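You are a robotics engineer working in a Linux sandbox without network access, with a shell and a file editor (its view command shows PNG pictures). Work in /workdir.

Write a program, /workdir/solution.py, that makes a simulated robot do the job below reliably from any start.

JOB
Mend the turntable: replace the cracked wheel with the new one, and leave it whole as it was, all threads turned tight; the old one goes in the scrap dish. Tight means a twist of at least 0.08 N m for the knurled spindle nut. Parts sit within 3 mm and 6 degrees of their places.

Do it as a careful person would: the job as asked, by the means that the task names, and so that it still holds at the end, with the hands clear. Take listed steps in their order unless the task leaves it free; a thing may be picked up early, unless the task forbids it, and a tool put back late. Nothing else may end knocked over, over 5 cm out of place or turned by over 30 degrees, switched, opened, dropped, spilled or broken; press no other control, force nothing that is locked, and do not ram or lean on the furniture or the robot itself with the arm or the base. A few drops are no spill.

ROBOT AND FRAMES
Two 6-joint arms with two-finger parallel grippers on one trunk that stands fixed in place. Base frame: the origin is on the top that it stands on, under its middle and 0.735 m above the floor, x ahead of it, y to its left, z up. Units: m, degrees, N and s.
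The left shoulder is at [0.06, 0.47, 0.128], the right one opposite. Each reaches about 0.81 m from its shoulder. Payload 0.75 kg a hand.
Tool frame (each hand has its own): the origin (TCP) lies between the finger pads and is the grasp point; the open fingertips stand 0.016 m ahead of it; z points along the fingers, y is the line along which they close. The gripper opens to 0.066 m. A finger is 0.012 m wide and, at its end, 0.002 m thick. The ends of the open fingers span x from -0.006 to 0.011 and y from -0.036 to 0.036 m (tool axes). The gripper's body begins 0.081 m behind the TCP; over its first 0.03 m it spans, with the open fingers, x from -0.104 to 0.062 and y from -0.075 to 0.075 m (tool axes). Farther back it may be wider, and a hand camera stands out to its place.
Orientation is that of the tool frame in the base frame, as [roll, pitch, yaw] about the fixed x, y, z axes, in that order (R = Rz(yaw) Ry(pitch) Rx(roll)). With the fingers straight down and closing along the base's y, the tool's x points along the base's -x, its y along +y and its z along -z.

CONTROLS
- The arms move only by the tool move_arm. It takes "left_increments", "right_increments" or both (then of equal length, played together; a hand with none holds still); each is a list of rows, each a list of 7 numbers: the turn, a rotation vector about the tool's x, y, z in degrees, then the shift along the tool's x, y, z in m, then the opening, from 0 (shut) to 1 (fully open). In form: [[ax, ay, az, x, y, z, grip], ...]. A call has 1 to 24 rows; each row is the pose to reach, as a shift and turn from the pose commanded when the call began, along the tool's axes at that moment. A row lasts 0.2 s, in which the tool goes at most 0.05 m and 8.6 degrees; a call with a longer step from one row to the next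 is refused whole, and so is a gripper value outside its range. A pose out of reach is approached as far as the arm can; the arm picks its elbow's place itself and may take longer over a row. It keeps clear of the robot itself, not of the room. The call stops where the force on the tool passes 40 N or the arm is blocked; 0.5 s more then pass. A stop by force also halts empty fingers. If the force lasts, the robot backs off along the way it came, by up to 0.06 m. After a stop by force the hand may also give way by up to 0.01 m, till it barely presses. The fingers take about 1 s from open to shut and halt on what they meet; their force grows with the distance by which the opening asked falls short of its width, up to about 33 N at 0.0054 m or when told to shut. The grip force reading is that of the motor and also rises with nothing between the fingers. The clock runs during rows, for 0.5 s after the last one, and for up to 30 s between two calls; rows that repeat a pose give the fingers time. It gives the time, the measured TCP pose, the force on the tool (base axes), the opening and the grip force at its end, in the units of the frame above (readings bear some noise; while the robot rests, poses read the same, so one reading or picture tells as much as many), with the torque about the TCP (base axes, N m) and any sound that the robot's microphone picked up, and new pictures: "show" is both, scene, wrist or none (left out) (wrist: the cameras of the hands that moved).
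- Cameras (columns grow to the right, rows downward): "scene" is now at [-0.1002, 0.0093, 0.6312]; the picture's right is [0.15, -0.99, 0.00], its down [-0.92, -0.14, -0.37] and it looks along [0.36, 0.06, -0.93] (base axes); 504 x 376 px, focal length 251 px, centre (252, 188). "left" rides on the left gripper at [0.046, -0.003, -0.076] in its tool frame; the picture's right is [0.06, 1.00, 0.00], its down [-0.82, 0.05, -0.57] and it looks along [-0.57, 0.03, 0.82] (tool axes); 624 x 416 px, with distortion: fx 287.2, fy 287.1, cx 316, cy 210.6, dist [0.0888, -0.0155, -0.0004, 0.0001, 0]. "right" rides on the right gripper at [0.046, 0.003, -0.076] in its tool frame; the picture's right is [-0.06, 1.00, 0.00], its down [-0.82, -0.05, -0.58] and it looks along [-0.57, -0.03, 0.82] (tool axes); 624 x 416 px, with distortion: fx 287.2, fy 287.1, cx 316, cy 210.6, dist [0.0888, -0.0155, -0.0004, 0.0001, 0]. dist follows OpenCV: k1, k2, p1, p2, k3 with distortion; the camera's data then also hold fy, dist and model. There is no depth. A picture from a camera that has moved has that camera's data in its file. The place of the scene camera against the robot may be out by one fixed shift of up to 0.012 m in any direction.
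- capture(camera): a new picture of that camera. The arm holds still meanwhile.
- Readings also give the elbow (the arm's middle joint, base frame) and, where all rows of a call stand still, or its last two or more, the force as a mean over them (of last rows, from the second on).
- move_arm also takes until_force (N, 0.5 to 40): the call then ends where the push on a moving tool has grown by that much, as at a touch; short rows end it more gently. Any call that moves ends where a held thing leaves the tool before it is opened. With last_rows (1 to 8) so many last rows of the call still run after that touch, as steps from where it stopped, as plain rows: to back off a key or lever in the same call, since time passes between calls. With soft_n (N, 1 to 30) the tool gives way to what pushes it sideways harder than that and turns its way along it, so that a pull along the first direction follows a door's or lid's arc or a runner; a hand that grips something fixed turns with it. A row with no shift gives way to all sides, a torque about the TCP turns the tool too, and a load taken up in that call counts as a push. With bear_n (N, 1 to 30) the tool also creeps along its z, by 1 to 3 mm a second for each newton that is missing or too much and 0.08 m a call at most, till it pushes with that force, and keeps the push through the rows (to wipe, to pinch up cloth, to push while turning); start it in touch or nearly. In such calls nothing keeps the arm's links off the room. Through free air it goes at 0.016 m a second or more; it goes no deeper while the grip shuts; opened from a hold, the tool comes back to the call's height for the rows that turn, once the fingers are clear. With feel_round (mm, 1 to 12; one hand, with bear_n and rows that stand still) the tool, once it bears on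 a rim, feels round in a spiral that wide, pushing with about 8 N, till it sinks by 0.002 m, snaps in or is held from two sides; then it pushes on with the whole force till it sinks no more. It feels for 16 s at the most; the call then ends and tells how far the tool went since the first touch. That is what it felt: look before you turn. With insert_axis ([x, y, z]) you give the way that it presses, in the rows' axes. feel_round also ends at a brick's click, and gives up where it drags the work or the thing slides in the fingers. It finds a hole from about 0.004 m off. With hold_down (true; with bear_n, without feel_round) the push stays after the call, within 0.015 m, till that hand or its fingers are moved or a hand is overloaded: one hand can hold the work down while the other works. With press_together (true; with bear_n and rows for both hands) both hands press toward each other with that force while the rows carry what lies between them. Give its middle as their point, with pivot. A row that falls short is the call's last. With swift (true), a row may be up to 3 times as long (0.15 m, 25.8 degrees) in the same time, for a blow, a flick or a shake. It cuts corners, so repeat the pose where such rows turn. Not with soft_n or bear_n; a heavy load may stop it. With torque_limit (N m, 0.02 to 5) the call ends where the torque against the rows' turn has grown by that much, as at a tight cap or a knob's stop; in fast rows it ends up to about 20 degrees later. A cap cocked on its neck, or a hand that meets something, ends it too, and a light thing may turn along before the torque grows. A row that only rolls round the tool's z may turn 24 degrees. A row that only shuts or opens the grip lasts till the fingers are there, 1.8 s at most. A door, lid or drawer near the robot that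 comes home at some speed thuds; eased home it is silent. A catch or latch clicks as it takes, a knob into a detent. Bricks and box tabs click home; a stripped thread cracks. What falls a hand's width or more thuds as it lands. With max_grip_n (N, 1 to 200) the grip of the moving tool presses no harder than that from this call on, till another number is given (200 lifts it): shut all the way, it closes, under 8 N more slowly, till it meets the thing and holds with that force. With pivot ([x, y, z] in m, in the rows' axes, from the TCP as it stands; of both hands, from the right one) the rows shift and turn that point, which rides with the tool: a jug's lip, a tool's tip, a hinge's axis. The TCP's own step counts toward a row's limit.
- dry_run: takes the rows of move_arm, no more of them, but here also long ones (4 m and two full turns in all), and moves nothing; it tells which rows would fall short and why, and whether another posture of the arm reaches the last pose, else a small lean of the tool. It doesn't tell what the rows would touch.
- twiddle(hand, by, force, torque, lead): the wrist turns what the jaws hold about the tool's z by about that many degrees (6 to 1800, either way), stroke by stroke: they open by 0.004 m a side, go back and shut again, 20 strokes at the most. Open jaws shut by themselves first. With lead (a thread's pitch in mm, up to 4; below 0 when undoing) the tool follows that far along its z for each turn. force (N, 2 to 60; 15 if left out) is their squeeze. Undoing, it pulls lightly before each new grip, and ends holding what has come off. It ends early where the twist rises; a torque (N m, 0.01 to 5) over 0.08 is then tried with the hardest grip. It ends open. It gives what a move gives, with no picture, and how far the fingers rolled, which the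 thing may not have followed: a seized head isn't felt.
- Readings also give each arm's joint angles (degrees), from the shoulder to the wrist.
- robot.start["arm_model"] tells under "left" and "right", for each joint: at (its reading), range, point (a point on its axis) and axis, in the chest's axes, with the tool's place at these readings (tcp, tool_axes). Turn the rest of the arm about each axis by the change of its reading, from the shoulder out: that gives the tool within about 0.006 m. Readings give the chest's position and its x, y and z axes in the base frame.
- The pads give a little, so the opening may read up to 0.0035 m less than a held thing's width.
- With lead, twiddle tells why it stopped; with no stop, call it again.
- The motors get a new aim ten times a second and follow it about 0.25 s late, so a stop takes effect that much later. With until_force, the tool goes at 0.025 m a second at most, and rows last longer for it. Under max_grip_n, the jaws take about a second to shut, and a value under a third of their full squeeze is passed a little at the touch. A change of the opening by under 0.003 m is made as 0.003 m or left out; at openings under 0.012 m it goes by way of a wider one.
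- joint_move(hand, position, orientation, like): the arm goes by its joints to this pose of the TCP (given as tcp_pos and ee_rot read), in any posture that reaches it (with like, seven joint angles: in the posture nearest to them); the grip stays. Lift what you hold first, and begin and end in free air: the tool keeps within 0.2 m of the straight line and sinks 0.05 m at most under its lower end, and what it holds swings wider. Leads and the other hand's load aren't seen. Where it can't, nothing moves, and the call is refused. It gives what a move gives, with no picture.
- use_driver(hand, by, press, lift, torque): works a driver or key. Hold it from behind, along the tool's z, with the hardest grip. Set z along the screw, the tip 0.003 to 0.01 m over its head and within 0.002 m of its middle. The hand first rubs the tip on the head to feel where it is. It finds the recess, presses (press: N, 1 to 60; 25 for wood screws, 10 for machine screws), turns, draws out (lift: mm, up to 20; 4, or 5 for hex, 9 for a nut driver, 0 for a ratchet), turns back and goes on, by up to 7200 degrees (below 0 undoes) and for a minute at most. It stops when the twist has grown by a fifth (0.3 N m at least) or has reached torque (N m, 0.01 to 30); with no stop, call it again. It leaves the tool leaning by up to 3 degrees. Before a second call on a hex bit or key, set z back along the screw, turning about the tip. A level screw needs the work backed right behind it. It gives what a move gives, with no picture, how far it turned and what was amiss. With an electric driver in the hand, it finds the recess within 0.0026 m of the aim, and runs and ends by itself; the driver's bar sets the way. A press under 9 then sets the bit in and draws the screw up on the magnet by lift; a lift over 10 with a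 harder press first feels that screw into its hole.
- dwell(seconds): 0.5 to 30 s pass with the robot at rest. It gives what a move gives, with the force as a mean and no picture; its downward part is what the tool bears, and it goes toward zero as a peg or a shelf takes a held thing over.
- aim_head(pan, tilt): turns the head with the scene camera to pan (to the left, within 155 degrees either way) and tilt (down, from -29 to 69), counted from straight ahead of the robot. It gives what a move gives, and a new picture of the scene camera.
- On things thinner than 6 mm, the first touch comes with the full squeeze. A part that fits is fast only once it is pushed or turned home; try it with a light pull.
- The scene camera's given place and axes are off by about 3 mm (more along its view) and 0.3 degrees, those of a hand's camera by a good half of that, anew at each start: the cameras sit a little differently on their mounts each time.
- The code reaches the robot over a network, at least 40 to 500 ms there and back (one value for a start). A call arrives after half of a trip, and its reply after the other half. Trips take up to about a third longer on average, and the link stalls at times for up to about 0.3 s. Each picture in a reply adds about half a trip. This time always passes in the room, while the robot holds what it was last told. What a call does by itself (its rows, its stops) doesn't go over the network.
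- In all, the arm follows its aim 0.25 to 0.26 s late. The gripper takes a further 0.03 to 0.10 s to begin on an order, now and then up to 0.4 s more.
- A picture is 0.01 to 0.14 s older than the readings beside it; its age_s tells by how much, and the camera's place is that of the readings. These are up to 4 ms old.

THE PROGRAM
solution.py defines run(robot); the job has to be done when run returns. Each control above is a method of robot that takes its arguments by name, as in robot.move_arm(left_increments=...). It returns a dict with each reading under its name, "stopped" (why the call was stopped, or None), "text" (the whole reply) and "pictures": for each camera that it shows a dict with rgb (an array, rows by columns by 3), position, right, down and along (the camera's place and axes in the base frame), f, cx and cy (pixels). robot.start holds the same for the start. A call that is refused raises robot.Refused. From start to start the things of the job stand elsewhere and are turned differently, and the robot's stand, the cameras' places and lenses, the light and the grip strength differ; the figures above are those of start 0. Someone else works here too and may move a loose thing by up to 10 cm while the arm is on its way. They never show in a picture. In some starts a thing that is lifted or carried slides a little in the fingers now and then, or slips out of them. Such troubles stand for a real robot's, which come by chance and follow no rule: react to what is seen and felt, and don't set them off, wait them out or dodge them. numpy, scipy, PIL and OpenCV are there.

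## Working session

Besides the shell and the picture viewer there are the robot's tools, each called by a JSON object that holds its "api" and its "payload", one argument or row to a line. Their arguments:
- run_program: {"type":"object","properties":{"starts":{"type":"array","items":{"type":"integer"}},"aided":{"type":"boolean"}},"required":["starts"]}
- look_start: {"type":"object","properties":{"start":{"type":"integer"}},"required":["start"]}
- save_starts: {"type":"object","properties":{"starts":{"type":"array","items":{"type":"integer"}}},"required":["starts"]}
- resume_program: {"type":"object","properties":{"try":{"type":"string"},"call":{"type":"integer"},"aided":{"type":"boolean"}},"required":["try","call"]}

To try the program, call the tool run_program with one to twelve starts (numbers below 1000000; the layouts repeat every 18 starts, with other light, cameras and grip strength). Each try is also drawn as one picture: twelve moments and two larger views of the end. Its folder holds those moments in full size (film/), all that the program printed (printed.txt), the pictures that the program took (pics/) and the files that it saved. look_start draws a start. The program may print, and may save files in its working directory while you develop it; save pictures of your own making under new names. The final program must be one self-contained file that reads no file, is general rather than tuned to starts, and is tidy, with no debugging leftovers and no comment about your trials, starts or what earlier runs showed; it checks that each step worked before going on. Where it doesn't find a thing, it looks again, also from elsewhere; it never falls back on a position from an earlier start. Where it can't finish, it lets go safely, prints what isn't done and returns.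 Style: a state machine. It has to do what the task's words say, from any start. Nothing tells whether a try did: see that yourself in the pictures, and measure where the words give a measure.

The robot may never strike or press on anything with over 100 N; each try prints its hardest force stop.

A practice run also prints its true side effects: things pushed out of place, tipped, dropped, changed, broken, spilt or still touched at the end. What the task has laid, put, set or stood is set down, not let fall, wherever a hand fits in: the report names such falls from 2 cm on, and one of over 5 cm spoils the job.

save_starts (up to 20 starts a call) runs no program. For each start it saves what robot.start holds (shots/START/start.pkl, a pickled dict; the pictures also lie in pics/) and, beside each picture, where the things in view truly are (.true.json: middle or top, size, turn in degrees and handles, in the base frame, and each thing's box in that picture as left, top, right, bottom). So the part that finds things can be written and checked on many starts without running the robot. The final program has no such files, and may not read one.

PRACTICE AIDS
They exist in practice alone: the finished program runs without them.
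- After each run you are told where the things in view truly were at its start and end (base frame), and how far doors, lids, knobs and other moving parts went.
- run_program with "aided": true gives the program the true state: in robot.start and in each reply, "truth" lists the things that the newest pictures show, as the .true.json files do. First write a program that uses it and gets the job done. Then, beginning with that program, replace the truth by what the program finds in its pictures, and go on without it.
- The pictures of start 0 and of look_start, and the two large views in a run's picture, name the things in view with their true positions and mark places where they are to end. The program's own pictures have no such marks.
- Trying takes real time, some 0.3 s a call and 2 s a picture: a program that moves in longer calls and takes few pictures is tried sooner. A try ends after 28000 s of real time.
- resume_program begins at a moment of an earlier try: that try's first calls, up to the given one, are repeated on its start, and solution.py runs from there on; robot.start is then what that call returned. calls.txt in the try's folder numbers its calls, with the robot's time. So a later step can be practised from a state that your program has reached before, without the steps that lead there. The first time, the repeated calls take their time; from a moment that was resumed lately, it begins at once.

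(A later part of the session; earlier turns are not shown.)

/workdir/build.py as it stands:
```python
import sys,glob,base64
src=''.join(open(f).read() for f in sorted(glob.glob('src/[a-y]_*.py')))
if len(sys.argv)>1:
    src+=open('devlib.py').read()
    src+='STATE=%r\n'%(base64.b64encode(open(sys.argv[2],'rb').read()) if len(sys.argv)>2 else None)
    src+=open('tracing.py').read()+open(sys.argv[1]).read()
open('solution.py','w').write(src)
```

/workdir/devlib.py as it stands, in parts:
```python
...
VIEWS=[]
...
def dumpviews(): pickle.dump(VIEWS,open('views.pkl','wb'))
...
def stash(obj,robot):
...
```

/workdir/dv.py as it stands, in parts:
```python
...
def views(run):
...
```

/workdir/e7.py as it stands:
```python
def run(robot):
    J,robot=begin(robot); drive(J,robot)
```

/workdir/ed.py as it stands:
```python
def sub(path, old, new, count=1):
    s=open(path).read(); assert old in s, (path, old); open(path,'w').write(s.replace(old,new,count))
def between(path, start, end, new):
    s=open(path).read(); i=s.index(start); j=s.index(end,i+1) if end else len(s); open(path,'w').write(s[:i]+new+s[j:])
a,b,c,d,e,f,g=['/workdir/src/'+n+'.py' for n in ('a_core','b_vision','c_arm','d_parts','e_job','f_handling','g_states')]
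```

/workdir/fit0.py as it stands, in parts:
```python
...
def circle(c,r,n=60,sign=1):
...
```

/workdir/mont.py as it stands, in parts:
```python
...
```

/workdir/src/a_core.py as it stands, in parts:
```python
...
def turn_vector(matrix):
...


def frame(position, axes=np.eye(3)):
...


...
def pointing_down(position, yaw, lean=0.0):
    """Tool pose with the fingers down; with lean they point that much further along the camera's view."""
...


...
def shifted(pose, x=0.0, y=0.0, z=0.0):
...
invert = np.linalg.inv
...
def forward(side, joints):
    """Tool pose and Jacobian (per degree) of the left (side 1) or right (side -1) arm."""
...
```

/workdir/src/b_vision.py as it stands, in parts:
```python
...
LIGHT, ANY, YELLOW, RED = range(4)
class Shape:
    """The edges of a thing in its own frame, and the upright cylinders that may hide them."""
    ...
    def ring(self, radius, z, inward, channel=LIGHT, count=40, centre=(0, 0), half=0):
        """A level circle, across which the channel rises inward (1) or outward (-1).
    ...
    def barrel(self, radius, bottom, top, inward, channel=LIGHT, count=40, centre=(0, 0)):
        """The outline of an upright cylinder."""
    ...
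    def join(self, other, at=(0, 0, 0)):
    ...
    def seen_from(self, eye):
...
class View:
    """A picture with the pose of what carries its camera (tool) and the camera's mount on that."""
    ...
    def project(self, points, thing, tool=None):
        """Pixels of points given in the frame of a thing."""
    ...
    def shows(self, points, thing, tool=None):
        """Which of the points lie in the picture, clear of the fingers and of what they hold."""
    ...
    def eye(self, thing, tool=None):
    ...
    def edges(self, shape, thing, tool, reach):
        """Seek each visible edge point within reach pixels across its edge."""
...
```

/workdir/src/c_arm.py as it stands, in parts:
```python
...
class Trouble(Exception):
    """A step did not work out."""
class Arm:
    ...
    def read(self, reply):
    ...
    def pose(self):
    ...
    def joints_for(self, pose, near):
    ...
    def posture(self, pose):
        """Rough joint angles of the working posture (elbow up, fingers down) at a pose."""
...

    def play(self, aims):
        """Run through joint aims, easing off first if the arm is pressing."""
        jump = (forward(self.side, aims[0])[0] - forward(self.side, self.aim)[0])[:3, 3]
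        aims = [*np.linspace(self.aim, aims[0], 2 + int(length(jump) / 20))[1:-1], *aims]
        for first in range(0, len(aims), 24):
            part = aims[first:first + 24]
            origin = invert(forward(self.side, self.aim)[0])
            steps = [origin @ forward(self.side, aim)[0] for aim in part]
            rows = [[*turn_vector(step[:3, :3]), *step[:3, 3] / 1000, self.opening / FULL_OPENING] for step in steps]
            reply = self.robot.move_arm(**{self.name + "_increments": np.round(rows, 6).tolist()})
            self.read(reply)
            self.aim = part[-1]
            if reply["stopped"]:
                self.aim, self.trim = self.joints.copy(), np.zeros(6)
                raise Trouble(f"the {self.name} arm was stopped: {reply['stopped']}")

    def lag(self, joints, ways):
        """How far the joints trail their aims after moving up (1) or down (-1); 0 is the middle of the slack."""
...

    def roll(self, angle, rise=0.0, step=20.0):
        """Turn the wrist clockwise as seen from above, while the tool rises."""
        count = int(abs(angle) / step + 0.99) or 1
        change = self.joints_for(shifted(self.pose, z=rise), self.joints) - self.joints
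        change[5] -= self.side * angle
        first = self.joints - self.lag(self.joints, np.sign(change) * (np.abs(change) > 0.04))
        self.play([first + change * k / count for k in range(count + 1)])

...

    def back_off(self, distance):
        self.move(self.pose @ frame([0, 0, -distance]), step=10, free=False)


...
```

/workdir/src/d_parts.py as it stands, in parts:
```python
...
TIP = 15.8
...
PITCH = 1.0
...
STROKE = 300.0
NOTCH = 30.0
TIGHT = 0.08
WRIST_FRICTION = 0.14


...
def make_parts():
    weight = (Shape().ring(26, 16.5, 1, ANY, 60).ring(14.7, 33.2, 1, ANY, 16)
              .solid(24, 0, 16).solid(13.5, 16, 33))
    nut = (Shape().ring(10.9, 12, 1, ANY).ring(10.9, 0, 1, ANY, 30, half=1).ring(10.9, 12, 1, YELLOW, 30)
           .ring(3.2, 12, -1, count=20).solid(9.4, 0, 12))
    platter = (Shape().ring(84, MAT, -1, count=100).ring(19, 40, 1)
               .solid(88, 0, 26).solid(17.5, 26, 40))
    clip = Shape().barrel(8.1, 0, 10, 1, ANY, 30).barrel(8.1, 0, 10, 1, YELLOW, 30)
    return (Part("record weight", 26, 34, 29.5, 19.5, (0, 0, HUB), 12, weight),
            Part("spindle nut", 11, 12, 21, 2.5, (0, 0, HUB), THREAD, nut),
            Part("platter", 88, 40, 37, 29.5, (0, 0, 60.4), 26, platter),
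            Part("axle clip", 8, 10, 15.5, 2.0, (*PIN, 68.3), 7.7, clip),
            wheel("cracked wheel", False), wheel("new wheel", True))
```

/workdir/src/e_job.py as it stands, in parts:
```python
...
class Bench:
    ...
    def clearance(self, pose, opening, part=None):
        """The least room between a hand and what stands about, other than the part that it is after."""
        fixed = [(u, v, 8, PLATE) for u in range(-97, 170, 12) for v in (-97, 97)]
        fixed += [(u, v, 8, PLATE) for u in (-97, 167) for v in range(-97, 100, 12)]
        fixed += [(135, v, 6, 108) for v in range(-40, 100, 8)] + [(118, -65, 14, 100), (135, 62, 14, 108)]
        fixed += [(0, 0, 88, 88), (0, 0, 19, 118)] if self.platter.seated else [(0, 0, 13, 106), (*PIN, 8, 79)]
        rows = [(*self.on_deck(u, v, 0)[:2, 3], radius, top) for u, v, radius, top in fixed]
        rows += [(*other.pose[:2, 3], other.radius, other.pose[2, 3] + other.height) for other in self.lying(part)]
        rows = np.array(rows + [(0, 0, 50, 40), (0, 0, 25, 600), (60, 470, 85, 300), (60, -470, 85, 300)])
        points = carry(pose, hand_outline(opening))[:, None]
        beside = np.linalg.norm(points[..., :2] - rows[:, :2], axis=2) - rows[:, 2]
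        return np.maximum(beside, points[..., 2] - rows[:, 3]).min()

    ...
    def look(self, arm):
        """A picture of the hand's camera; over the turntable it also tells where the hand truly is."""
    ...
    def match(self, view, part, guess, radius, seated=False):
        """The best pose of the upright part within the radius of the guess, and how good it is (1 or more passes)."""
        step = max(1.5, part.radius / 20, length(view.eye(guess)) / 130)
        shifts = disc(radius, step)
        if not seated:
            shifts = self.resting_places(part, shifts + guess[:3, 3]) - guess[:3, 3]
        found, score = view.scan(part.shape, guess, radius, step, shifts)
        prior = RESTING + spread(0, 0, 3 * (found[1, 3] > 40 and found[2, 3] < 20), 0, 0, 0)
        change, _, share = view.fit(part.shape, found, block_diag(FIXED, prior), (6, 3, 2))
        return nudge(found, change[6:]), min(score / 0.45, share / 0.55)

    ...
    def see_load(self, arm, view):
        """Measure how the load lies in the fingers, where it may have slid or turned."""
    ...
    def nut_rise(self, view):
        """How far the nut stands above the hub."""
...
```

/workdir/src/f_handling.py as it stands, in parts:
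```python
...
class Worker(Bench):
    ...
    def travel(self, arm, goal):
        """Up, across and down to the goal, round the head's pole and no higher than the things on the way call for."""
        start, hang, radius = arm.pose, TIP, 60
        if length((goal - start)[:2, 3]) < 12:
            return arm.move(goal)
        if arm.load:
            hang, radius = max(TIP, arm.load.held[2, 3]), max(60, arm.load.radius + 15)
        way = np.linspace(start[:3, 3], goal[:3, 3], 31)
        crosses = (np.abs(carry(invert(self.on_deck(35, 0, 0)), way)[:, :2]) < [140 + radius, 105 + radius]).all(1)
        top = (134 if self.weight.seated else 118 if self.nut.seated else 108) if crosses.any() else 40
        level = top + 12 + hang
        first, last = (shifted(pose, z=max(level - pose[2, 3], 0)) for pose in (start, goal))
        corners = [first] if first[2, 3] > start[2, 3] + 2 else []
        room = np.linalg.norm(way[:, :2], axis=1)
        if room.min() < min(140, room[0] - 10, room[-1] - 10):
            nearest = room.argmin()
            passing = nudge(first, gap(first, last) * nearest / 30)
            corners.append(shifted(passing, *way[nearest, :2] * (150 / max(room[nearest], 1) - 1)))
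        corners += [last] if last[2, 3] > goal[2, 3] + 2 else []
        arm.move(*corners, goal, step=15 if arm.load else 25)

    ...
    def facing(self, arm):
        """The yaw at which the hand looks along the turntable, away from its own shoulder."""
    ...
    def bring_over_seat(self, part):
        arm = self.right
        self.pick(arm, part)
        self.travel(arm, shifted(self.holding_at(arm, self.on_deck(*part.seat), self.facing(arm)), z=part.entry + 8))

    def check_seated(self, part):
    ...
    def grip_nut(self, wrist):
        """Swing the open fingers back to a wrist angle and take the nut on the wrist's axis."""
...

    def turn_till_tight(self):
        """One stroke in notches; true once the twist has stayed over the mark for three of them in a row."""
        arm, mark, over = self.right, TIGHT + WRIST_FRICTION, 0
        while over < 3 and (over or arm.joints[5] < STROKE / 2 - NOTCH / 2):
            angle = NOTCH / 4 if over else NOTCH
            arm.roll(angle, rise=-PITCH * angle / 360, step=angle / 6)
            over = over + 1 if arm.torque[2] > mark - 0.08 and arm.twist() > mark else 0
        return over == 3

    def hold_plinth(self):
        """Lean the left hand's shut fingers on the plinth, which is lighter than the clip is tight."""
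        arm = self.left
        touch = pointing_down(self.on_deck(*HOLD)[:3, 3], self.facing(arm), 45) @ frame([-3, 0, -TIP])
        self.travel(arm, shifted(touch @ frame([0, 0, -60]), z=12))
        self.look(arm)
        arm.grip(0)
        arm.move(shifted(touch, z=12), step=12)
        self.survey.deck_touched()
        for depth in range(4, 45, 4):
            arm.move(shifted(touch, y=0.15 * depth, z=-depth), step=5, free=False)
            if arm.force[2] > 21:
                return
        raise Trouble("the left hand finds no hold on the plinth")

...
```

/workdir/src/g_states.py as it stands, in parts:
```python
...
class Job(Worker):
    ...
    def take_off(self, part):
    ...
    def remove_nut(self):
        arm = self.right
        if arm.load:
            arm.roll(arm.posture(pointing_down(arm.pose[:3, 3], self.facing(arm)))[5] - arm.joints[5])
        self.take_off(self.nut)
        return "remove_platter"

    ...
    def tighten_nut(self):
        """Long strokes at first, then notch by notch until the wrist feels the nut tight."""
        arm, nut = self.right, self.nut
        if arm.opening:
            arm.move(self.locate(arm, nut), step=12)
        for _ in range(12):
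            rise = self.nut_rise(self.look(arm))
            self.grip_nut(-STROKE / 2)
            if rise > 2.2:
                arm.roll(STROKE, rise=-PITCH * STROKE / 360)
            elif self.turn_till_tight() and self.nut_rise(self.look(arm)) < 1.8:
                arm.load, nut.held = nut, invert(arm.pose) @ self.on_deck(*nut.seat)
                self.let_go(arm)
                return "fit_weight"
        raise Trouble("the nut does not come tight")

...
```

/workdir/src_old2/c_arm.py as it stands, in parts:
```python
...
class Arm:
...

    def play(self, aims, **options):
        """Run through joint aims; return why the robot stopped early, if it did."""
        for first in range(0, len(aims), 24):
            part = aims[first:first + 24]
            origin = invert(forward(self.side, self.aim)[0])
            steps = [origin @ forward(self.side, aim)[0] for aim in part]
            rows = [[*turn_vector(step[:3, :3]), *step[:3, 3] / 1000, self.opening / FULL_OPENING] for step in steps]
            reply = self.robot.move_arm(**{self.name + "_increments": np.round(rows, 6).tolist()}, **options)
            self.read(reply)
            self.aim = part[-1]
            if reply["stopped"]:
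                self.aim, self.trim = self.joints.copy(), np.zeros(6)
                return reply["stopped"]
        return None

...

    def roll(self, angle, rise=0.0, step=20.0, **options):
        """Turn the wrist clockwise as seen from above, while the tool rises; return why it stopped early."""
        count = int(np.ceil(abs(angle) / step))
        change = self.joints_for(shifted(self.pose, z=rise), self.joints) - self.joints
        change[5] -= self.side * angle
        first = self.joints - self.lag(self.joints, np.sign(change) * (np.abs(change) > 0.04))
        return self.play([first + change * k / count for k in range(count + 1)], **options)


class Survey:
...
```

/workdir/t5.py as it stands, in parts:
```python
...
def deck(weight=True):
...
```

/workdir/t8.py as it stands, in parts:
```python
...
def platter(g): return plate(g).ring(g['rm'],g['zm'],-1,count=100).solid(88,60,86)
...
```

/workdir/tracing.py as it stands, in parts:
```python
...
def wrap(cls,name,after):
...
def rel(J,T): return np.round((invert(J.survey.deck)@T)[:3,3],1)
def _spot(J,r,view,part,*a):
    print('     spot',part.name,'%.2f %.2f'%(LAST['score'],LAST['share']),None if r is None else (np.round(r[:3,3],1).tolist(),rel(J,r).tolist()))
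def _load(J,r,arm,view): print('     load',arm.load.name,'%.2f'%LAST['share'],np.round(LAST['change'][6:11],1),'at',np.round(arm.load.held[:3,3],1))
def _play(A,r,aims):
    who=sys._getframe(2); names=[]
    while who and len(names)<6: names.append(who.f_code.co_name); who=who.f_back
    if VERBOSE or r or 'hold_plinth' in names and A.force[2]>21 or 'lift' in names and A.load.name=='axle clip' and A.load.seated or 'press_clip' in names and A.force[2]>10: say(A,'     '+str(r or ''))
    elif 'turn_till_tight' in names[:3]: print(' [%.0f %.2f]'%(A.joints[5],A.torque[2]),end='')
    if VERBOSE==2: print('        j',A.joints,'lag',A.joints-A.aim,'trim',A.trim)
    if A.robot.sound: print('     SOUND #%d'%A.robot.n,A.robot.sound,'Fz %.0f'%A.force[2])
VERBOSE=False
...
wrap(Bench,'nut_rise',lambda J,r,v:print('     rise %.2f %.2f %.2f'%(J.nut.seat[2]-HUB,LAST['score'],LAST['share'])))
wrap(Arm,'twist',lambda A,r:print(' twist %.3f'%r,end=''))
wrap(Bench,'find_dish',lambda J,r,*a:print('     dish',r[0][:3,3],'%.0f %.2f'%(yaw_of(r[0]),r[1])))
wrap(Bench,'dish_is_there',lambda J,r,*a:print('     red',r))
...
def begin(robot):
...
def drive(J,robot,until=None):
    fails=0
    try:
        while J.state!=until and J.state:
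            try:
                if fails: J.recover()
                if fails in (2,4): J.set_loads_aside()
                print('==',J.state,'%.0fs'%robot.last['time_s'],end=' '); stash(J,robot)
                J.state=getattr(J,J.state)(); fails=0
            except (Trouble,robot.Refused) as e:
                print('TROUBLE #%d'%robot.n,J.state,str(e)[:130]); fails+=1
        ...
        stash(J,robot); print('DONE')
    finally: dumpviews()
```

```bash
cd /workdir && cat > e11.py <<'E'
def run(robot):
    r=robot.move_arm(left_increments=[[0,0,0,0,0,-0.01,0.8],[0,0,0,0,0,-0.021,0.8]])
    print([k for k in r if not k.startswith(('left','right'))]); print(r['text'][-600:]); print(r['left_tcp_pos'],robot.start['left_tcp_pos'])
E
python3 build.py e11.py; sed -n 128,177p runs/032_start109/printed.txt | cut -c1-130
```

```text
  #226 v54 r 0.78 [-0.4 -0.3  0.7 -0.2  0.   0.1] deck [ 197.6 -156.3]
     spot axle clip 0.80 0.47 None
  #228 v55 r 0.86 [ 0.1  1.2  0.2  0.1 -0.1 -0. ] deck [ 197.5 -156.4]
     spot axle clip 0.15 0.23 None
  #230 v56 r 0.78 [ 0.1 -1.2 -0.8  0.1 -0.   0.1] deck [ 197.5 -156.4]
     spot axle clip 0.80 0.47 None
  #232 v57 r 0.91 [ 0.3  0.3  0.1 -0.1 -0.  -0. ] deck [ 197.5 -156.5]
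     spot axle clip 0.00 0.00 None
  #234 v58 r 0.77 [-0.5 -0.6 -0.1 -0.   0.1 -0. ] deck [ 197.5 -156.5]
     spot axle clip 0.79 0.50 None
  #236 v59 r 0.85 [-0.4  0.8  0.5  0.2 -0.1 -0.1] deck [ 197.4 -156.9]
     spot axle clip 0.13 0.10 None
  #238 v60 r 0.80 [ 0.7 -1.  -0.5 -0.2 -0.   0.2] deck [ 197.5 -156.9]
     spot axle clip 0.78 0.73 ([190.8, -206.9, 51.7], [-50.5, 0.3, 51.7])
     width 15.0 #241 yaw 83 lean 0 grip 32.5
  #244 v61 r 0.74 [-0.5  0.8 -0.2  0.   0.2 -0.1] deck [ 197.4 -156.8]
     load axle clip 0.58 [-0.2 -0.1  1.2  0.   0. ] at [ 2.2 -0.1 18.1]
  #246 v62 r 0.78 [ 0.4 -0.  -0.2  0.  -0.  -0.1] deck [ 197.4 -156.8]
     load axle clip 0.54 [-0.1  0.   0.2  0.   0. ] at [ 2.1 -0.1 18.3]
     lowered -2.2 [ 1.3  3.4 21.4]
  #255 v63 r 0.76 [ 0.1 -0.5  0.5 -0.1 -0.2  0.1] deck [ 197.4 -156.8]
     spot axle clip 0.81 0.53 None
TROUBLE #255 remove_clip the axle clip is not where it was set down
== remove_clip 459s stash 261
  #263 v64 r 0.77 [-0.1 -0.3 -0.8  0.  -0.  -0. ] deck [ 197.4 -156.9]
     spot axle clip 0.81 0.77 ([191.5, -207.6, 52.1], [-51.1, -0.4, 52.1])
  #266 v65 r 0.79 [ 0.2  0.1  1.3 -0.  -0.  -0. ] deck [ 197.4 -156.8]
     spot axle clip 0.82 0.47 None
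  #268 v66 r 0.87 [-0.3  0.6  0.1  0.1  0.1 -0.1] deck [ 197.5 -156.9]
     spot axle clip 0.18 0.30 None
  #270 v67 r 0.77 [ 0.2 -0.5 -0.9  0.1 -0.1  0.1] deck [ 197.5 -156.9]
     spot axle clip 0.79 0.47 None
  #272 v68 r 0.91 [ 0.3  0.1  0.5 -0.1 -0.   0. ] deck [ 197.5 -156.9]
     spot axle clip 0.00 0.00 None
  #274 v69 r 0.76 [ 0.1 -0.4 -0.8  0.1  0.  -0.3] deck [ 197.5 -156.9]
     spot axle clip 0.79 0.47 None
  #276 v70 r 0.77 [-0.2  0.8  0.6 -0.1  0.   0.1] deck [ 197.5 -157. ]
     spot axle clip 0.47 0.23 None
  #278 v71 r 0.84 [-0.8 -0.2  0.8  0.2 -0.1 -0.1] deck [ 197.5 -157.2]
     spot axle clip 0.15 0.23 None
  #280 v72 r 0.78 [ 0.5 -0.9 -0.7 -0.1  0.1  0.2] deck [ 197.5 -157.2]
     spot axle clip 0.80 0.77 ([191.4, -207.8, 51.8], [-50.9, -0.3, 51.8])
     width 15.0 #283 yaw 83 lean 0 grip 31.8
  #286 v73 r 0.78 [-0.1  0.7 -0.6  0.   0.2 -0.1] deck [ 197.5 -157.2]
     load axle clip 0.58 [-0.5 -0.2  1.3 -0.  -0. ] at [ 1.8 -0.2 18.9]
  #288 v74 r 0.70 [-0.1 -0.1  0.   0.  -0.1  0.1] deck [ 197.5 -157.2]
     load axle clip 0.58 [ 0.  -0.1 -0.1 -0.  -0. ] at [ 1.8 -0.2 18.8]
     lowered -2.0 [ 1.3 -1.5 14.2]
  #297 v75 r 0.78 [ 0.4 -0.4  0.6 -0.1 -0.1  0.1] deck [ 197.5 -157.2]
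     spot axle clip 0.81 0.80 ([191.8, -208.0, 51.3], [-51.1, -0.7, 51.3])
```

{"api": "resume_program", "payload": {
  "try": "032_start104",
  "call": 211
}}

```text
start 104: the program ran to its end; ended at 374 s after 1 calls; force stops 0; side effects: none; picture: runs/034_start104/film.png
truly, at the start (base frame, m): turntable middle [0.188, -0.086, 0.054], turned 90.0 degrees; new wheel middle [0.246, 0.147, 0.017], turned 84.0 degrees; platter middle [0.188, -0.121, 0.08], turned 90.0 degrees; record weight middle [0.188, -0.121, 0.117], turned 90.0 degrees; turntable scrap top [0.002, 0.136, 0.004], turned 89.0 degrees; spares tray middle [0.215, 0.186, 0.006], turned 84.0 degrees; scrap dish middle [0.002, 0.136, 0.011], turned 89.0 degrees
truly, at the end (base frame, m): turntable middle [0.187, -0.09, 0.054], turned 89.0 degrees; new wheel middle [0.246, 0.147, 0.017], turned 84.0 degrees; platter middle [0.266, -0.476, 0.02], turned 90.0 degrees; record weight middle [-0.004, -0.275, 0.017], turned 89.0 degrees; axle clip middle [0.182, -0.174, 0.057], turned 14.0 degrees; knurled spindle nut middle [-0.007, -0.195, 0.006], turned -167.0 degrees; cracked wheel middle [0.004, 0.141, 0.009], turned 90.0 degrees; turntable scrap top [0.002, 0.136, 0.004], turned 89.0 degrees; scrap dish middle [0.002, 0.136, 0.011], turned 89.0 degrees; spares tray middle [0.215, 0.186, 0.006], turned 84.0 degrees; turntable leaflet middle [-0.187, -0.029, 0.133], turned 85.0 degrees
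['stopped', 'text', 'time_s', 'chest position', 'chest axes', 'head pan, tilt', 'pictures']
p_force: 0.0
left_joint angles: [101.0, 8.1, 0.0, 118.9, -2.1, 53.8, 10.4]
left_elbow: [0.041, 0.3709, 0.4171]
right_tcp_pos: [0.2905, -0.3402, 0.1902]
right_ee_rot: [-178.2, -4.0, -90.9]
right_ft_force: [9.2, 6.9, 2.2]
right_torque: [0.15, -0.29, -0.06]
right_grip_width: 0.0658
right_grasp_force: 0.2
right_joint angles: [32.7, -16.9, 0.0, 115.2, -4.4, 82.5, -55.9]
right_elbow: [0.034, -0.486, 0.4319]
left joints allow a turn about the tool's z of: [180.0, -160.0]
chest position: [-0.0, 0.0002, 0.1281]
chest axes: [[1.0, 0.0, 0.0], [0.0, 1.0, 0.0], [0.0, 0.0, 1.0]]
head pan, tilt: [-0.1, 68.1]
[0.0013, 0.1369, 0.0366] [0.0021, 0.1328, 0.0238]
```

```bash
cd /workdir && cat > e11.py <<'E'
def run(robot):
    def go(rows):
        r=robot.move_arm(left_increments=rows)
        print(r['stopped'],[l for l in r['text'].split('\n') if not re.match(r'(left_|right_|chest|head|time)',l)],r['left_tcp_pos'],r['left_ft_force'])
    go([[0,0,0,0,0,-0.02,0.8],[0,0,0,0,0,-0.04,0.8]])
    go([[0,0,0,-0.01,0,0,0.8],[0,0,0,-0.02,0,0,0.8]])
    go([[0,0,0,0,0,-0.01,0.8]])
    print(robot.dry_run(left_increments=[[0,0,0,-0.06,0,0,0.8]])['text'])
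    go([[0,0,0,0.01,0,0,0.8],[0,0,0,0.02,0,0,0.8]])
E
python3 build.py e11.py; cat > t15.py <<'E'
from dv import *
V=views('032_start109'); raw=pickle.load(open('runs/032_start109/views.pkl','rb'))
clip=make_parts()[3]; ims=[]
class B(Bench):
    def __init__(s): s.parts=make_parts(); s.survey=type('S',(),{})(); s.platter=s.parts[2]; s.platter.seated=False; s.right=s.left=type('S',(),{'load':None})(); s.platter.lost=True
b=B()
def show(v,s,T,size=100,sc=3):
    c=np.round(v.project(np.array([0,0,5.]),T)); im=(255*(v.picture['rgb'][...,::-1]/255.)**.8).astype(np.uint8)
    im=cv2.resize(cv2.getRectSubPix(im,(size+1,size+1),tuple(c)),None,fx=sc,fy=sc,interpolation=cv2.INTER_CUBIC); raw=im.copy()
    k,px,n,vis=v.edges(s,T,v.tool,2); miss=((v.project(s.points[k],T)-px)*n).sum(1); ok=set(k[abs(miss)<.7])
    for j in np.flatnonzero(v.shows(s.points,T)&s.seen_from(v.eye(T))&(s.channel<=ANY)):
        u=(v.project(s.points[j],T)-c+size/2+.5)*sc-.5; cv2.circle(im,tuple(np.int32(np.round(u))),2,(0,200,0) if j in ok else (0,0,255) if j not in k else (255,0,0),-1)
    return np.vstack([raw,im])
for i in (54,60,63):
    v=V[i]; b.survey.deck=v.deck; T,q=b.match(v,clip,v.deck@frame([-50,0,52]),30); ims.append(show(v,clip.shape,T)); print(q,(invert(v.deck)@T)[:3,3])
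v=V[61]; ims.append(show(v,clip.shape,v.tool@raw[62][10]))
cv2.imwrite('v/a.png',np.hstack(ims))
E
python3 t15.py
```

```text
1.333333333333333 [-50.54   0.25  51.76]
1.333333333333333 [-50.53   0.33  51.82]
0.9696969696969696 [-51.27   0.43  52.11]
```

{"api": "resume_program", "payload": {
  "try": "032_start104",
  "call": 211
}}

```text
start 104: the program ran to its end; ended at 377 s after 5 calls; force stops 0; side effects: none; picture: runs/035_start104/film.png
truly, at the start (base frame, m): turntable middle [0.188, -0.086, 0.054], turned 90.0 degrees; new wheel middle [0.246, 0.147, 0.017], turned 84.0 degrees; platter middle [0.188, -0.121, 0.08], turned 90.0 degrees; record weight middle [0.188, -0.121, 0.117], turned 90.0 degrees; turntable scrap top [0.002, 0.136, 0.004], turned 89.0 degrees; spares tray middle [0.215, 0.186, 0.006], turned 84.0 degrees; scrap dish middle [0.002, 0.136, 0.011], turned 89.0 degrees
truly, at the end (base frame, m): turntable middle [0.187, -0.09, 0.054], turned 89.0 degrees; new wheel middle [0.246, 0.147, 0.017], turned 84.0 degrees; platter middle [0.266, -0.476, 0.02], turned 90.0 degrees; record weight middle [-0.004, -0.275, 0.017], turned 89.0 degrees; axle clip middle [0.182, -0.174, 0.057], turned 14.0 degrees; knurled spindle nut middle [-0.007, -0.195, 0.006], turned -167.0 degrees; cracked wheel middle [0.004, 0.141, 0.009], turned 90.0 degrees; turntable scrap top [0.002, 0.136, 0.004], turned 89.0 degrees; scrap dish middle [0.002, 0.136, 0.011], turned 89.0 degrees; spares tray middle [0.215, 0.186, 0.006], turned 84.0 degrees; turntable leaflet middle [-0.187, -0.029, 0.133], turned 85.0 degrees
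None ["left joints allow a turn about the tool's z of: [180.0, -160.0]"] [-0.0003, 0.136, 0.0551] [0.7, -0.5, -8.9]
None ["left hand out of reach, approached as far as the arm can: row 1 (row 1: the arm would meet the robot's body; short by 0.008 m and 0.0 degrees)", "left joints allow a turn about the tool's z of: [180.0, -160.0]"] [-0.0009, 0.135, 0.0566] [2.2, 0.0, -9.2]
None ["left joints allow a turn about the tool's z of: [180.0, -160.0]"] [-0.0008, 0.1351, 0.0662] [0.1, 0.3, -10.1]
left hand would fall short: row 1 (row 1: the arm would meet the robot's body; short by 0.056 m and 0.0 degrees; no clear posture reaches the last pose from here; it does with the tool turned by [0.0, 15.0, 0.0] degrees about the base axes)
None ["left joints allow a turn about the tool's z of: [180.0, -160.0]"] [0.0013, 0.1511, 0.0712] [-1.3, -15.2, -1.8]
```

View /workdir/v/a.png

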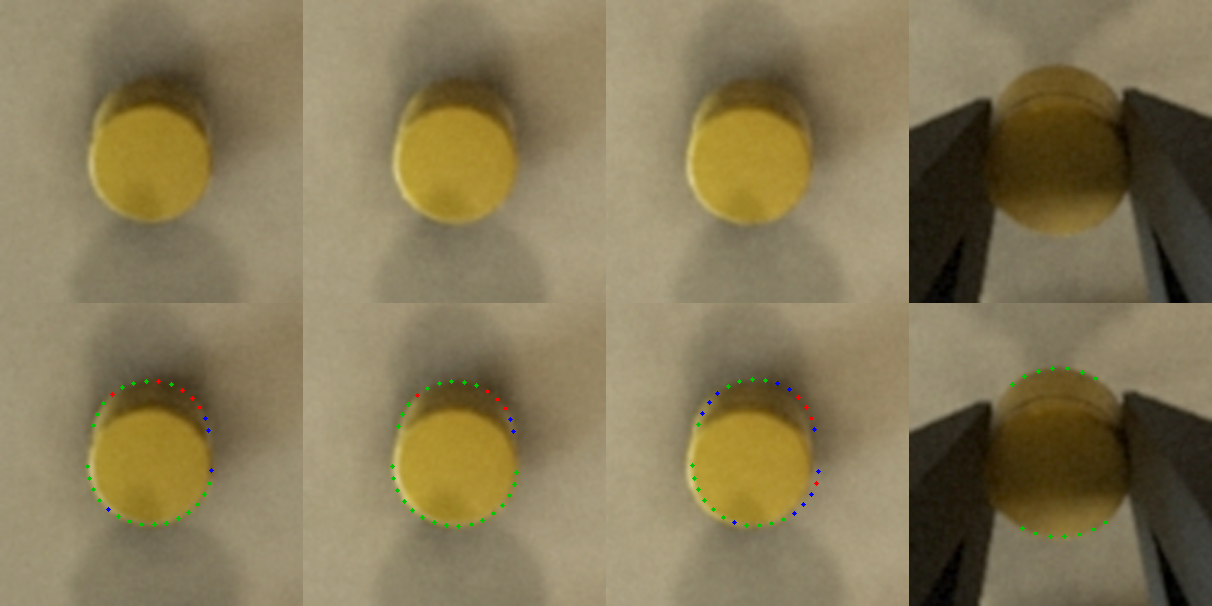

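```bash
cd /workdir && cat > e9.py <<'E'
def run(robot):
    J,robot=begin(robot); arm=J.right; nut=J.nut
    def yaw():
        J.look(arm); return [(t['yaw']) for t in robot.last['truth'] if 'nut' in t['name']]
    def turn_(angle,step,limit=None):
        n=int(abs(angle)/step); a=arm.joints[5]; p=arm.pose[:3,3].copy(); t0=robot.last['time_s']
        first=arm.joints-arm.lag(arm.joints,0); o=invert(forward(arm.side,arm.aim)[0]); aims=[first+np.array([0,0,0,0,0,angle*k/n]) for k in range(1,n+1)]
        rows=[[*turn_vector(s[:3,:3]),*s[:3,3]/1000,0] for s in (o@forward(arm.side,x)[0] for x in aims)]
        r=robot.move_arm(right_increments=np.round(rows,6).tolist(),**({'torque_limit':limit} if limit else {})); arm.read(r)
        arm.aim=arm.joints.copy() if r['stopped'] else aims[-1]
        tz=[arm.torque[2]]; d=arm.pose[:3,3]-p; b=arm.joints[5]
        for k in range(3): arm.read(robot.dwell(seconds=0.5)); tz.append(arm.torque[2])
        print('TURN',angle,step,limit,(r['stopped'] or '-')[:50],'%.1fs'%(r['time_s']-t0),'turned %.1f'%(b-a),np.array(tz),'moved',d,'w %.1f'%arm.width,'yaw',yaw())
    import io,contextlib
    out=io.StringIO()
    try:
      with contextlib.redirect_stdout(out):
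        for a in (300,300,300,300,300,260):
            J.nut_rise(J.look(arm)); J.grip_nut(-150); arm.roll(a,rise=-a/360)
        J.nut_rise(J.look(arm)); stash(J,robot); print('TURN stash',robot.n,yaw())
        J.grip_nut(-100); turn_(144,6,0.08)
        for lim in (0.12,0.16,0.2,0.26):
            J.grip_nut(0); turn_(-50,5); J.grip_nut(-50); turn_(96,4,lim)
    finally:
        print('\n'.join(l for l in out.getvalue().split('\n') if 'TURN' in l))
E
python3 build.py e9.py runs/032_start109/state464.pkl
```

```text
(no output)
```

{"api": "resume_program", "payload": {
  "try": "032_start109",
  "call": 464,
  "aided": true
}}

```text
start 109: the program ran to its end; ended at 1019 s after 139 calls; force stops 0; side effects: turntable nut is still touched; picture: runs/036_start109/film.png
truly, at the start (base frame, m): turntable middle [0.2, -0.124, 0.054], turned 83.0 degrees; new wheel middle [0.242, 0.125, 0.017], turned 73.0 degrees; platter middle [0.196, -0.159, 0.08], turned 83.0 degrees; record weight middle [0.196, -0.159, 0.117], turned 83.0 degrees; turntable scrap top [0.03, 0.214, 0.004], turned 72.0 degrees
truly, at the end (base frame, m): turntable middle [0.199, -0.128, 0.054], turned 83.0 degrees; platter middle [0.194, -0.163, 0.08], turned 82.0 degrees; record weight middle [-0.001, -0.281, 0.017], turned 83.0 degrees; knurled spindle nut middle [0.194, -0.162, 0.106], turned -40.0 degrees; cracked wheel middle [0.032, 0.215, 0.009], turned 83.0 degrees; turntable scrap top [0.03, 0.213, 0.004], turned 72.0 degrees; spares tray middle [0.22, 0.169, 0.006], turned 73.0 degrees; scrap dish middle [0.03, 0.213, 0.011], turned 72.0 degrees; turntable leaflet middle [-0.189, 0.04, 0.133], turned 87.0 degrees
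TURN stash 510 [62.0]
TURN 144 6 0.08 stopped in row 16 (right hand): the torque grew by 5.2s turned 92.7 [-0.14 -0.18 -0.15 -0.18] moved [ 0.92  0.47 -0.52] w 20.5 yaw [-30.0]
TURN -50 5 None - 2.8s turned -49.8 [ 0.   -0.03 -0.01 -0.12] moved [-0.59 -0.16  0.14] w 20.5 yaw [17.0]
TURN 96 4 0.12 stopped in row 15 (right hand): the torque grew by 6.8s turned 55.7 [-0.16 -0.16 -0.13 -0.08] moved [ 0.51 -0.2   0.  ] w 20.5 yaw [-39.0]
TURN -50 5 None - 2.8s turned -48.9 [-0.11 -0.1  -0.11 -0.07] moved [-0.4   0.01  0.11] w 20.5 yaw [10.0]
TURN 96 4 0.16 stopped in row 15 (right hand): the torque grew by 5.8s turned 53.0 [-0.15 -0.14 -0.14 -0.12] moved [ 0.29 -0.8   0.09] w 20.3 yaw [-39.0]
TURN -50 5 None - 2.9s turned -49.8 [ 0.01 -0.01 -0.02 -0.04] moved [-0.6  -0.18  0.32] w 20.5 yaw [11.0]
TURN 96 4 0.2 stopped in row 16 (right hand): the torque grew by 6.1s turned 55.9 [-0.21 -0.18 -0.11 -0.13] moved [ 1.01 -0.31 -0.22] w 20.5 yaw [-39.0]
TURN -50 5 None - 2.8s turned -49.0 [-0.06 -0.03 -0.02 -0.05] moved [-0.09  0.    0.21] w 20.3 yaw [10.0]
TURN 96 4 0.26 - 9.3s turned 95.1 [0.28 0.3  0.29 0.27] moved [ 1.69 -0.53 -0.05] w 20.8 yaw [-40.0]
```

```bash
cd /workdir && python3 - <<'E'
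from ed import *
sub(c,'''    def play(self, aims):
        """Run through joint aims, easing off first if the arm is pressing."""''','''    def play(self, aims, **options):
        """Run through joint aims, easing off first if the arm is pressing; true if a torque limit ended it."""''')
sub(c,".tolist()})\n",".tolist()}, **options)\n")
sub(c,'''                raise Trouble(f"the {self.name} arm was stopped: {reply['stopped']}")
''','''                if "torque" in reply["stopped"]:
                    return True
                raise Trouble(f"the {self.name} arm was {reply['stopped']}")
            if "out of reach" in reply["text"]:
                self.aim = self.joints - self.lag(self.joints, 0)
                raise Trouble(f"the {self.name} arm cannot go that way")
        return False
''')
between(c,"    def roll(","    def back_off",'''    def roll(self, angle, rise=0.0, step=20.0, **options):
        """Turn the wrist clockwise as seen from above, while the tool rises; true if a torque limit ended it."""
        count = int(abs(angle) / step + 0.99) or 1
        change = self.joints_for(shifted(self.pose, z=rise), self.joints) - self.joints
        change[5] -= self.side * angle
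        first = self.joints - self.lag(self.joints, np.sign(change) * (np.abs(change) > 0.04))
        return self.play([first + change * k / count for k in range(count + 1)], **options)

''')
sub(d,"NOTCH = 30.0\nTIGHT = 0.08\nWRIST_FRICTION = 0.14\n","RUN_IN = 25.0\nTIGHT = 0.13\n")
sub(d,"clip = Shape().barrel(8.1, 0, 10, 1, ANY, 30).barrel(8.1, 0, 10, 1, YELLOW, 30)","clip = Shape().barrel(8.1, 0, 10, 1, YELLOW, 30).ring(8.1, 10, 1, ANY).ring(8.1, 0, 1, ANY, 30, half=1)")
sub(e,"min(score / 0.45, share / 0.55)","min(score / 0.45, share / 0.35, (score + share) / 1.1)")
sub(e,"(0, 0, 50, 40), (0, 0, 25, 600)","(0, 0, 60, 170), (-10, 0, 45, 600)")
between(f,"    def turn_till_tight","    def hold_plinth",'''    def turn_till_tight(self):
        """One slow stroke; true if the twist reaches TIGHT twice at the same angle.

        The wrist feels a twist only against free running, so each advance starts with a small turn back."""
        arm, last_stop = self.right, None
        while arm.joints[5] < STROKE / 2 - RUN_IN:
            arm.roll(-RUN_IN, step=8)
            angle = min(115 if last_stop is None else 2 * RUN_IN + 10, STROKE / 2 + 15 - arm.joints[5])
            if not arm.roll(angle, rise=-PITCH * angle / 360, step=5, torque_limit=TIGHT):
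                last_stop = None
            elif last_stop is not None and abs(arm.joints[5] - last_stop) < 18:
                return True
            else:
                last_stop = arm.joints[5]
        return False

''')
sub(g,'''            self.grip_nut(-STROKE / 2)
            if rise > 2.2:
                arm.roll(STROKE, rise=-PITCH * STROKE / 360)
            elif self.turn_till_tight() and self.nut_rise(self.look(arm)) < 1.8:''','''            if rise > 2.2:
                self.grip_nut(-STROKE / 2)
                arm.roll(STROKE, rise=-PITCH * STROKE / 360)
                continue
            self.grip_nut(RUN_IN - STROKE / 2)
            if self.turn_till_tight() and self.nut_rise(self.look(arm)) < 1.8:''')
sub(g,"Long strokes at first, then notch by notch until the wrist feels the nut tight.","Quick strokes at first, and slow ones near the hub.")
sub(g,'''        arm = self.right
        if arm.load:
            arm.roll(arm.posture(pointing_down(arm.pose[:3, 3], self.facing(arm)))[5] - arm.joints[5])
        self.take_off(self.nut)''','''        self.take_off(self.nut)''')
sub(f,'''        start, hang, radius = arm.pose, TIP, 60
''','''        wound = arm.posture(goal)[5] - arm.joints[5]
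        if abs(wound) > 130:
            arm.roll(-arm.side * (wound - np.clip(wound, -60, 60)))
        start, hang, radius = arm.pose, TIP, 60
''')
s=open('tracing.py').read()
i=s.index("    elif 'turn_till_tight'"); j=s.index("    if VERBOSE==2")
s=s[:i]+"    elif 'turn_till_tight' in names[:3]: print(' [%.0f %.2f%s]'%(A.joints[5],A.torque[2],' STOP' if r else ''),end='')\n"+s[j:]
s=s.replace("if VERBOSE or r or","if VERBOSE or r=='TROUBLE' or").replace("wrap(Arm,'twist',lambda A,r:print(' twist %.3f'%r,end=''))\n","")
s=s.replace("def _spot(J,r,view,part,*a):\n","def _spot(J,r,view,part,*a):\n    CALLS.append(('spot',len(VIEWS)-1,part.name,a,r))\n")
s=s.replace("LAST={}\n","""LAST={}; CALLS=[]
import builtins
LOG=open('log.txt','w')
def print(*a,**k):
    builtins.print(*a,**k,file=LOG,flush=True)
    if a and str(a[0]).startswith(('TROUBLE','DONE','GIVE','TURN')): builtins.print(*a)
""").replace("    finally: dumpviews()","    finally: dumpviews(); pickle.dump(CALLS,open('calls.pkl','wb'))")
open('tracing.py','w').write(s)
E
cat > t18.py <<'E'
from dv import *
import re
class B(Bench):
    def __init__(s): s.parts=make_parts(); s.survey=type('S',(),{})(); s.platter=s.parts[2]; s.platter.seated=False; s.right=s.left=type('S',(),{'load':None})(); s.platter.lost=True
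b=B(); clip=b.parts[3]
shares=[]
f0=View.fit
def f(self,*a,**k):
    r=f0(self,*a,**k); shares.append(r[2]); return r
View.fit=f
for run in ('031_start12','032_start104','032_start105','032_start107','032_start109'):
    V=views(run); raw=pickle.load(open(f'runs/{run}/views.pkl','rb')); o=[]; h=[]
    for m in re.finditer(r' v(\d+) r[^\n]*\n +(spot|load) axle clip ([\d.]+) ?([\d.]*)',open(f'runs/{run}/printed.txt').read()):
        i=int(m[1]); v=V[i]; b.survey.deck=v.deck
        if m[2]=='spot':
            if float(m[3])<.6: continue
            u=(invert(v.deck)@v.tool)[0,3]; seated=u>0
            T,q=b.match(v,clip,v.deck@frame(clip.seat if seated else [-50,0,52]),6 if seated else 30,seated); o.append('%s>%.2f'%(m[4],shares[-1]))
        else:
            arm=type('A',(),{})(); arm.load=clip; clip.held=raw[i][10].copy(); arm.mount=v.mount; arm.width=v.opening
            try: b.see_load(arm,v)
            except Trouble: pass
            h.append('%s>%.2f %s'%(m[3],shares[-1],np.round(clip.held[:3,3],1)))
    print(run,*o); print('    ',*h)
E
python3 t18.py; python3 t13.py | cut -c40-170 | awk 'NR%3==0 || NR>14'
```

```text
031_start12 1.00>0.96 1.00>0.91 0.90>0.67 0.80>0.76 1.00>0.89 1.00>0.89
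     0.62>0.81 [ 2.  -0.1 18.7] 0.58>0.62 [ 1.8 -0.  18.6] 0.58>0.65 [ 2.1 -0.  18. ] 0.50>0.65 [ 2.3  0.1 17.8]
032_start104 1.00>0.92 1.00>0.92 0.57>0.58
     0.62>0.69 [ 2.2 -0.1 17.8] 0.62>0.96 [ 1.6 -0.2 18.8]
032_start105 1.00>0.92 1.00>0.89 0.70>0.50 0.73>0.66 0.30>0.81 0.97>0.89
     0.62>0.31 [ 2.3 -0.1 17.3] 0.62>0.44 [ 2. -0. 16.] 0.58>0.88 [ 2.1 -0.  19.4] 0.46>0.45 [ 3.1 -0.1 17.7]
032_start107 1.00>0.81 1.00>0.83 0.63>0.43 0.60>0.49 0.77>0.81
     0.62>0.81 [ 2.7 -0.  16.5] 0.62>0.85 [ 1.8 -0.1 18.1] 0.58>0.92 [ 1.  -0.1 18.2] 0.50>0.69 [ 1.3 -0.3 17.8]
032_start109 0.97>0.91 0.97>0.92 0.50>0.72 0.47>0.45 0.37>0.69 0.77>0.37 0.50>0.74 0.43>0.67 0.43>0.41 0.73>0.69 0.50>0.42 0.53>0.76 0.53>0.78 0.83>0.63 0.47>0.78 0.47>0.78 0.50>0.74 0.73>0.74 0.53>0.43 0.77>0.39 0.47>0.63 0.47>0.49 0.47>0.50 0.77>0.80 0.80>0.74 0.70>0.74 1.00>0.83 1.00>0.85
     0.62>0.85 [ 2.4 -0.1 16.2] 0.58>0.65 [ 1.6 -0.2 17.5] 0.54>0.73 [ 1.4 -0.2 16.9] 0.54>0.77 [ 1.5 -0.2 16.6] 0.58>0.48 [ 2.6 -0.  16.3] 0.54>0.81 [ 2.1 -0.1 18.2] 0.58>0.50 [ 2.1 -0.1 17.2] 0.58>0.37 [ 2.2 -0.1 17.1] 0.54>0.77 [ 2.8 -0.1 18.6] 0.58>0.37 [ 3.  -0.2 19.1]
0], [70.0, 168.0, 190.0]]
5   0/ 0/31   0/ 0/48   0/ 0/30   0/ 0/12   0/ 0/14   0/ 0/67   0/ 0/11 [4, 5, 5, 5, 4, 5]
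6   0/ 0/31   0/ 0/47   0/ 0/30   0/ 0/12   0/ 0/14   0/ 0/59   0/ 0/22 [4, 5, 5, 5, 5, 5]
39   0/ 0/31   0/ 0/50   0/ 0/30   0/ 0/12   0/ 0/14   0/ 0/33   0/ 0/14 [4, 5, 4, 5, 4, 5]
34   0/ 0/31   0/ 0/48   0/ 0/30   0/ 0/12   0/10/11   0/ 0/59   0/ 0/55 [4, 5, 5, 5, 2, 5]
46   0/ 0/31   0/ 0/47   0/ 0/30   0/ 0/12   0/ 0/14   0/ 0/22  90/ 0/ 9 [4, 5, 5, 5, 4, 5]
], [71.0, 145.0, 194.0]]
45   0/ 0/31   0/ 0/48   0/ 0/30   0/ 0/12   0/ 0/14   0/ 0/68   0/ 0/60 [4, 5, 5, 5, 4, 5]
/54   0/ 0/26   0/ 0/42   0/ 0/30   0/ 0/12   0/10/11   0/ 0/52   0/ 0/20 [5, 4, 5, 5, 2, 5]
/55   0/ 0/24   0/ 0/42   0/ 0/30   0/ 0/12   0/15/ 8   0/ 0/66   0/ 0/26 [5, 4, 5, 5, 2, 5]
```

```bash
cd /workdir && python3 - <<'E'
from ed import *
sub(d,"clip = Shape().barrel(8.1, 0, 10, 1, YELLOW, 30).ring(8.1, 10, 1, ANY).ring(8.1, 0, 1, ANY, 30, half=1)","clip = Shape().barrel(8.1, 0, 10, 1, ANY, 30).barrel(8.1, 0, 10, 1, YELLOW, 30)")
sub(e,"min(score / 0.45, share / 0.35, (score + share) / 1.1)","min(score / 0.45, (score + share) / 1.05)")
E
python3 build.py e7.py
```

```text
(no output)
```

{"api": "run_program", "payload": {
  "starts": [104,110,111,114]
}}

```text
start 104: the program ran to its end; ended at 946 s after 553 calls; force stops 1, the hardest at 40 N; side effects: none; picture: runs/037_start104/film.png
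truly, at the start (base frame, m): turntable middle [0.188, -0.086, 0.054], turned 90.0 degrees; new wheel middle [0.246, 0.147, 0.017], turned 84.0 degrees; platter middle [0.188, -0.121, 0.08], turned 90.0 degrees; record weight middle [0.188, -0.121, 0.117], turned 90.0 degrees; turntable scrap top [0.002, 0.136, 0.004], turned 89.0 degrees; spares tray middle [0.215, 0.186, 0.006], turned 84.0 degrees; scrap dish middle [0.002, 0.136, 0.011], turned 89.0 degrees
truly, at the end (base frame, m): turntable middle [0.187, -0.084, 0.054], turned 88.0 degrees; new wheel middle [0.233, -0.084, 0.064], turned 82.0 degrees; platter middle [0.186, -0.12, 0.08], turned 88.0 degrees; record weight middle [0.187, -0.118, 0.117], turned 89.0 degrees; axle clip middle [0.234, -0.084, 0.074], turned 15.0 degrees; knurled spindle nut middle [0.186, -0.119, 0.106], turned -34.0 degrees; cracked wheel middle [0.002, 0.138, 0.009], turned -174.0 degrees; turntable scrap top [0.002, 0.136, 0.004], turned 89.0 degrees; spares tray middle [0.215, 0.186, 0.006], turned 84.0 degrees; scrap dish middle [0.002, 0.136, 0.011], turned 89.0 degrees
TROUBLE #278 fit_clip the axle clip does not sit well in the fingers
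TROUBLE #313 fit_platter the right arm was stopped in row 6 (right hand): the held thing left the tool; the commanded pose is now the measured one
TROUBLE #389 start_nut the right arm was stopped in row 3 (right hand): the force on the tool passed its limit at 40 N (the readings are from after the s
TROUBLE #474 tighten_nut the right arm was stopped in row 18 (right hand): the held thing left the tool; the commanded pose is now the measured one
TROUBLE #494 tighten_nut the right arm was stopped in row 16 (right hand): the held thing left the tool; the commanded pose is now the measured one
DONE

start 110: the program ran to its end; ended at 789 s after 437 calls; force stops 0; side effects: none; picture: runs/037_start110/film.png
truly, at the start (base frame, m): turntable middle [0.192, -0.041, 0.054], turned 83.0 degrees; new wheel middle [0.248, 0.254, 0.017], turned 93.0 degrees; platter middle [0.188, -0.076, 0.08], turned 83.0 degrees; record weight middle [0.188, -0.076, 0.117], turned 83.0 degrees; turntable scrap top [0.031, 0.213, 0.004], turned 87.0 degrees; spares tray middle [0.211, 0.287, 0.006], turned 93.0 degrees; scrap dish middle [0.031, 0.213, 0.011], turned 87.0 degrees
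truly, at the end (base frame, m): turntable middle [0.187, -0.033, 0.054], turned 80.0 degrees; new wheel middle [0.233, -0.039, 0.064], turned 93.0 degrees; platter middle [0.181, -0.068, 0.08], turned 79.0 degrees; record weight middle [0.181, -0.068, 0.117], turned 86.0 degrees; axle clip middle [0.233, -0.039, 0.074], turned 4.0 degrees; cracked wheel middle [0.031, 0.209, 0.009], turned 83.0 degrees; turntable scrap top [0.031, 0.212, 0.004], turned 87.0 degrees; spares tray middle [0.212, 0.286, 0.006], turned 93.0 degrees; scrap dish middle [0.031, 0.212, 0.011], turned 87.0 degrees
TROUBLE #379 tighten_nut the nut is not seen on the spindle
TROUBLE #381 tighten_nut the right arm was stopped in row 1 (right hand): the held thing left the tool; the commanded pose is now the measured one
DONE

start 111: the program ran to its end; ended at 795 s after 442 calls; force stops 0; side effects: none; picture: runs/037_start111/film.png
truly, at the start (base frame, m): turntable middle [0.213, -0.07, 0.054], turned 81.0 degrees; new wheel middle [0.264, 0.187, 0.017], turned 88.0 degrees; platter middle [0.208, -0.104, 0.08], turned 81.0 degrees; record weight middle [0.208, -0.104, 0.117], turned 81.0 degrees; turntable scrap top [0.069, 0.175, 0.004], turned 96.0 degrees; spares tray middle [0.23, 0.223, 0.006], turned 88.0 degrees; scrap dish middle [0.069, 0.175, 0.011], turned 96.0 degrees
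truly, at the end (base frame, m): turntable middle [0.208, -0.073, 0.054], turned 78.0 degrees; new wheel middle [0.254, -0.08, 0.064], turned 86.0 degrees; platter middle [0.201, -0.107, 0.08], turned 78.0 degrees; record weight middle [0.201, -0.106, 0.117], turned 81.0 degrees; axle clip middle [0.254, -0.08, 0.074], turned 3.0 degrees; cracked wheel middle [0.07, 0.177, 0.009], turned 81.0 degrees; turntable scrap top [0.069, 0.175, 0.004], turned 96.0 degrees; spares tray middle [0.23, 0.223, 0.006], turned 88.0 degrees; scrap dish middle [0.069, 0.175, 0.011], turned 96.0 degrees
TROUBLE #391 tighten_nut the right arm was stopped in row 1 (right hand): the held thing left the tool; the commanded pose is now the measured one
DONE

start 114: the program ran to its end; ended at 892 s after 530 calls; force stops 1, the hardest at 40 N; side effects: turntable nut is still touched; picture: runs/037_start114/film.png
truly, at the start (base frame, m): turntable middle [0.175, -0.192, 0.054], turned 91.0 degrees; new wheel middle [0.251, 0.159, 0.017], turned 103.0 degrees; platter middle [0.176, -0.227, 0.08], turned 91.0 degrees; record weight middle [0.176, -0.227, 0.117], turned 91.0 degrees; turntable scrap top [0.002, 0.167, 0.004], turned 104.0 degrees; spares tray middle [0.209, 0.185, 0.006], turned 103.0 degrees
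truly, at the end (base frame, m): turntable middle [0.181, -0.186, 0.054], turned 89.0 degrees; new wheel middle [0.227, -0.184, 0.064], turned 104.0 degrees; platter middle [0.18, -0.221, 0.08], turned 89.0 degrees; record weight middle [0.007, -0.285, 0.017], turned 91.0 degrees; knurled spindle nut middle [0.18, -0.221, 0.106], turned -138.0 degrees; cracked wheel middle [-0.003, 0.167, 0.009], turned 88.0 degrees; turntable scrap top [0.001, 0.165, 0.004], turned 104.0 degrees; spares tray middle [0.209, 0.185, 0.006], turned 103.0 degrees; scrap dish middle [0.001, 0.165, 0.011], turned 104.0 degrees; turntable leaflet middle [-0.196, -0.086, 0.133], turned 94.0 degrees
TROUBLE #94 undo_nut the nut is not seen on the spindle
TROUBLE #442 tighten_nut the right arm was stopped in row 4 (right hand): the held thing left the tool; the commanded pose is now the measured one
TROUBLE #461 tighten_nut the right arm was stopped in row 8 (right hand): the held thing left the tool; the commanded pose is now the measured one
TROUBLE #489 tighten_nut the right arm was stopped in row 5 (right hand): the held thing left the tool; the commanded pose is now the measured one
TROUBLE #509 tighten_nut the right arm was stopped in row 4 (right hand): the force on the tool passed its limit at 40 N (the readings are from after the s
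TROUBLE #530 tighten_nut the right arm was stopped in row 13 (right hand): the held thing left the tool; the commanded pose is now the measured one
GIVE UP
```

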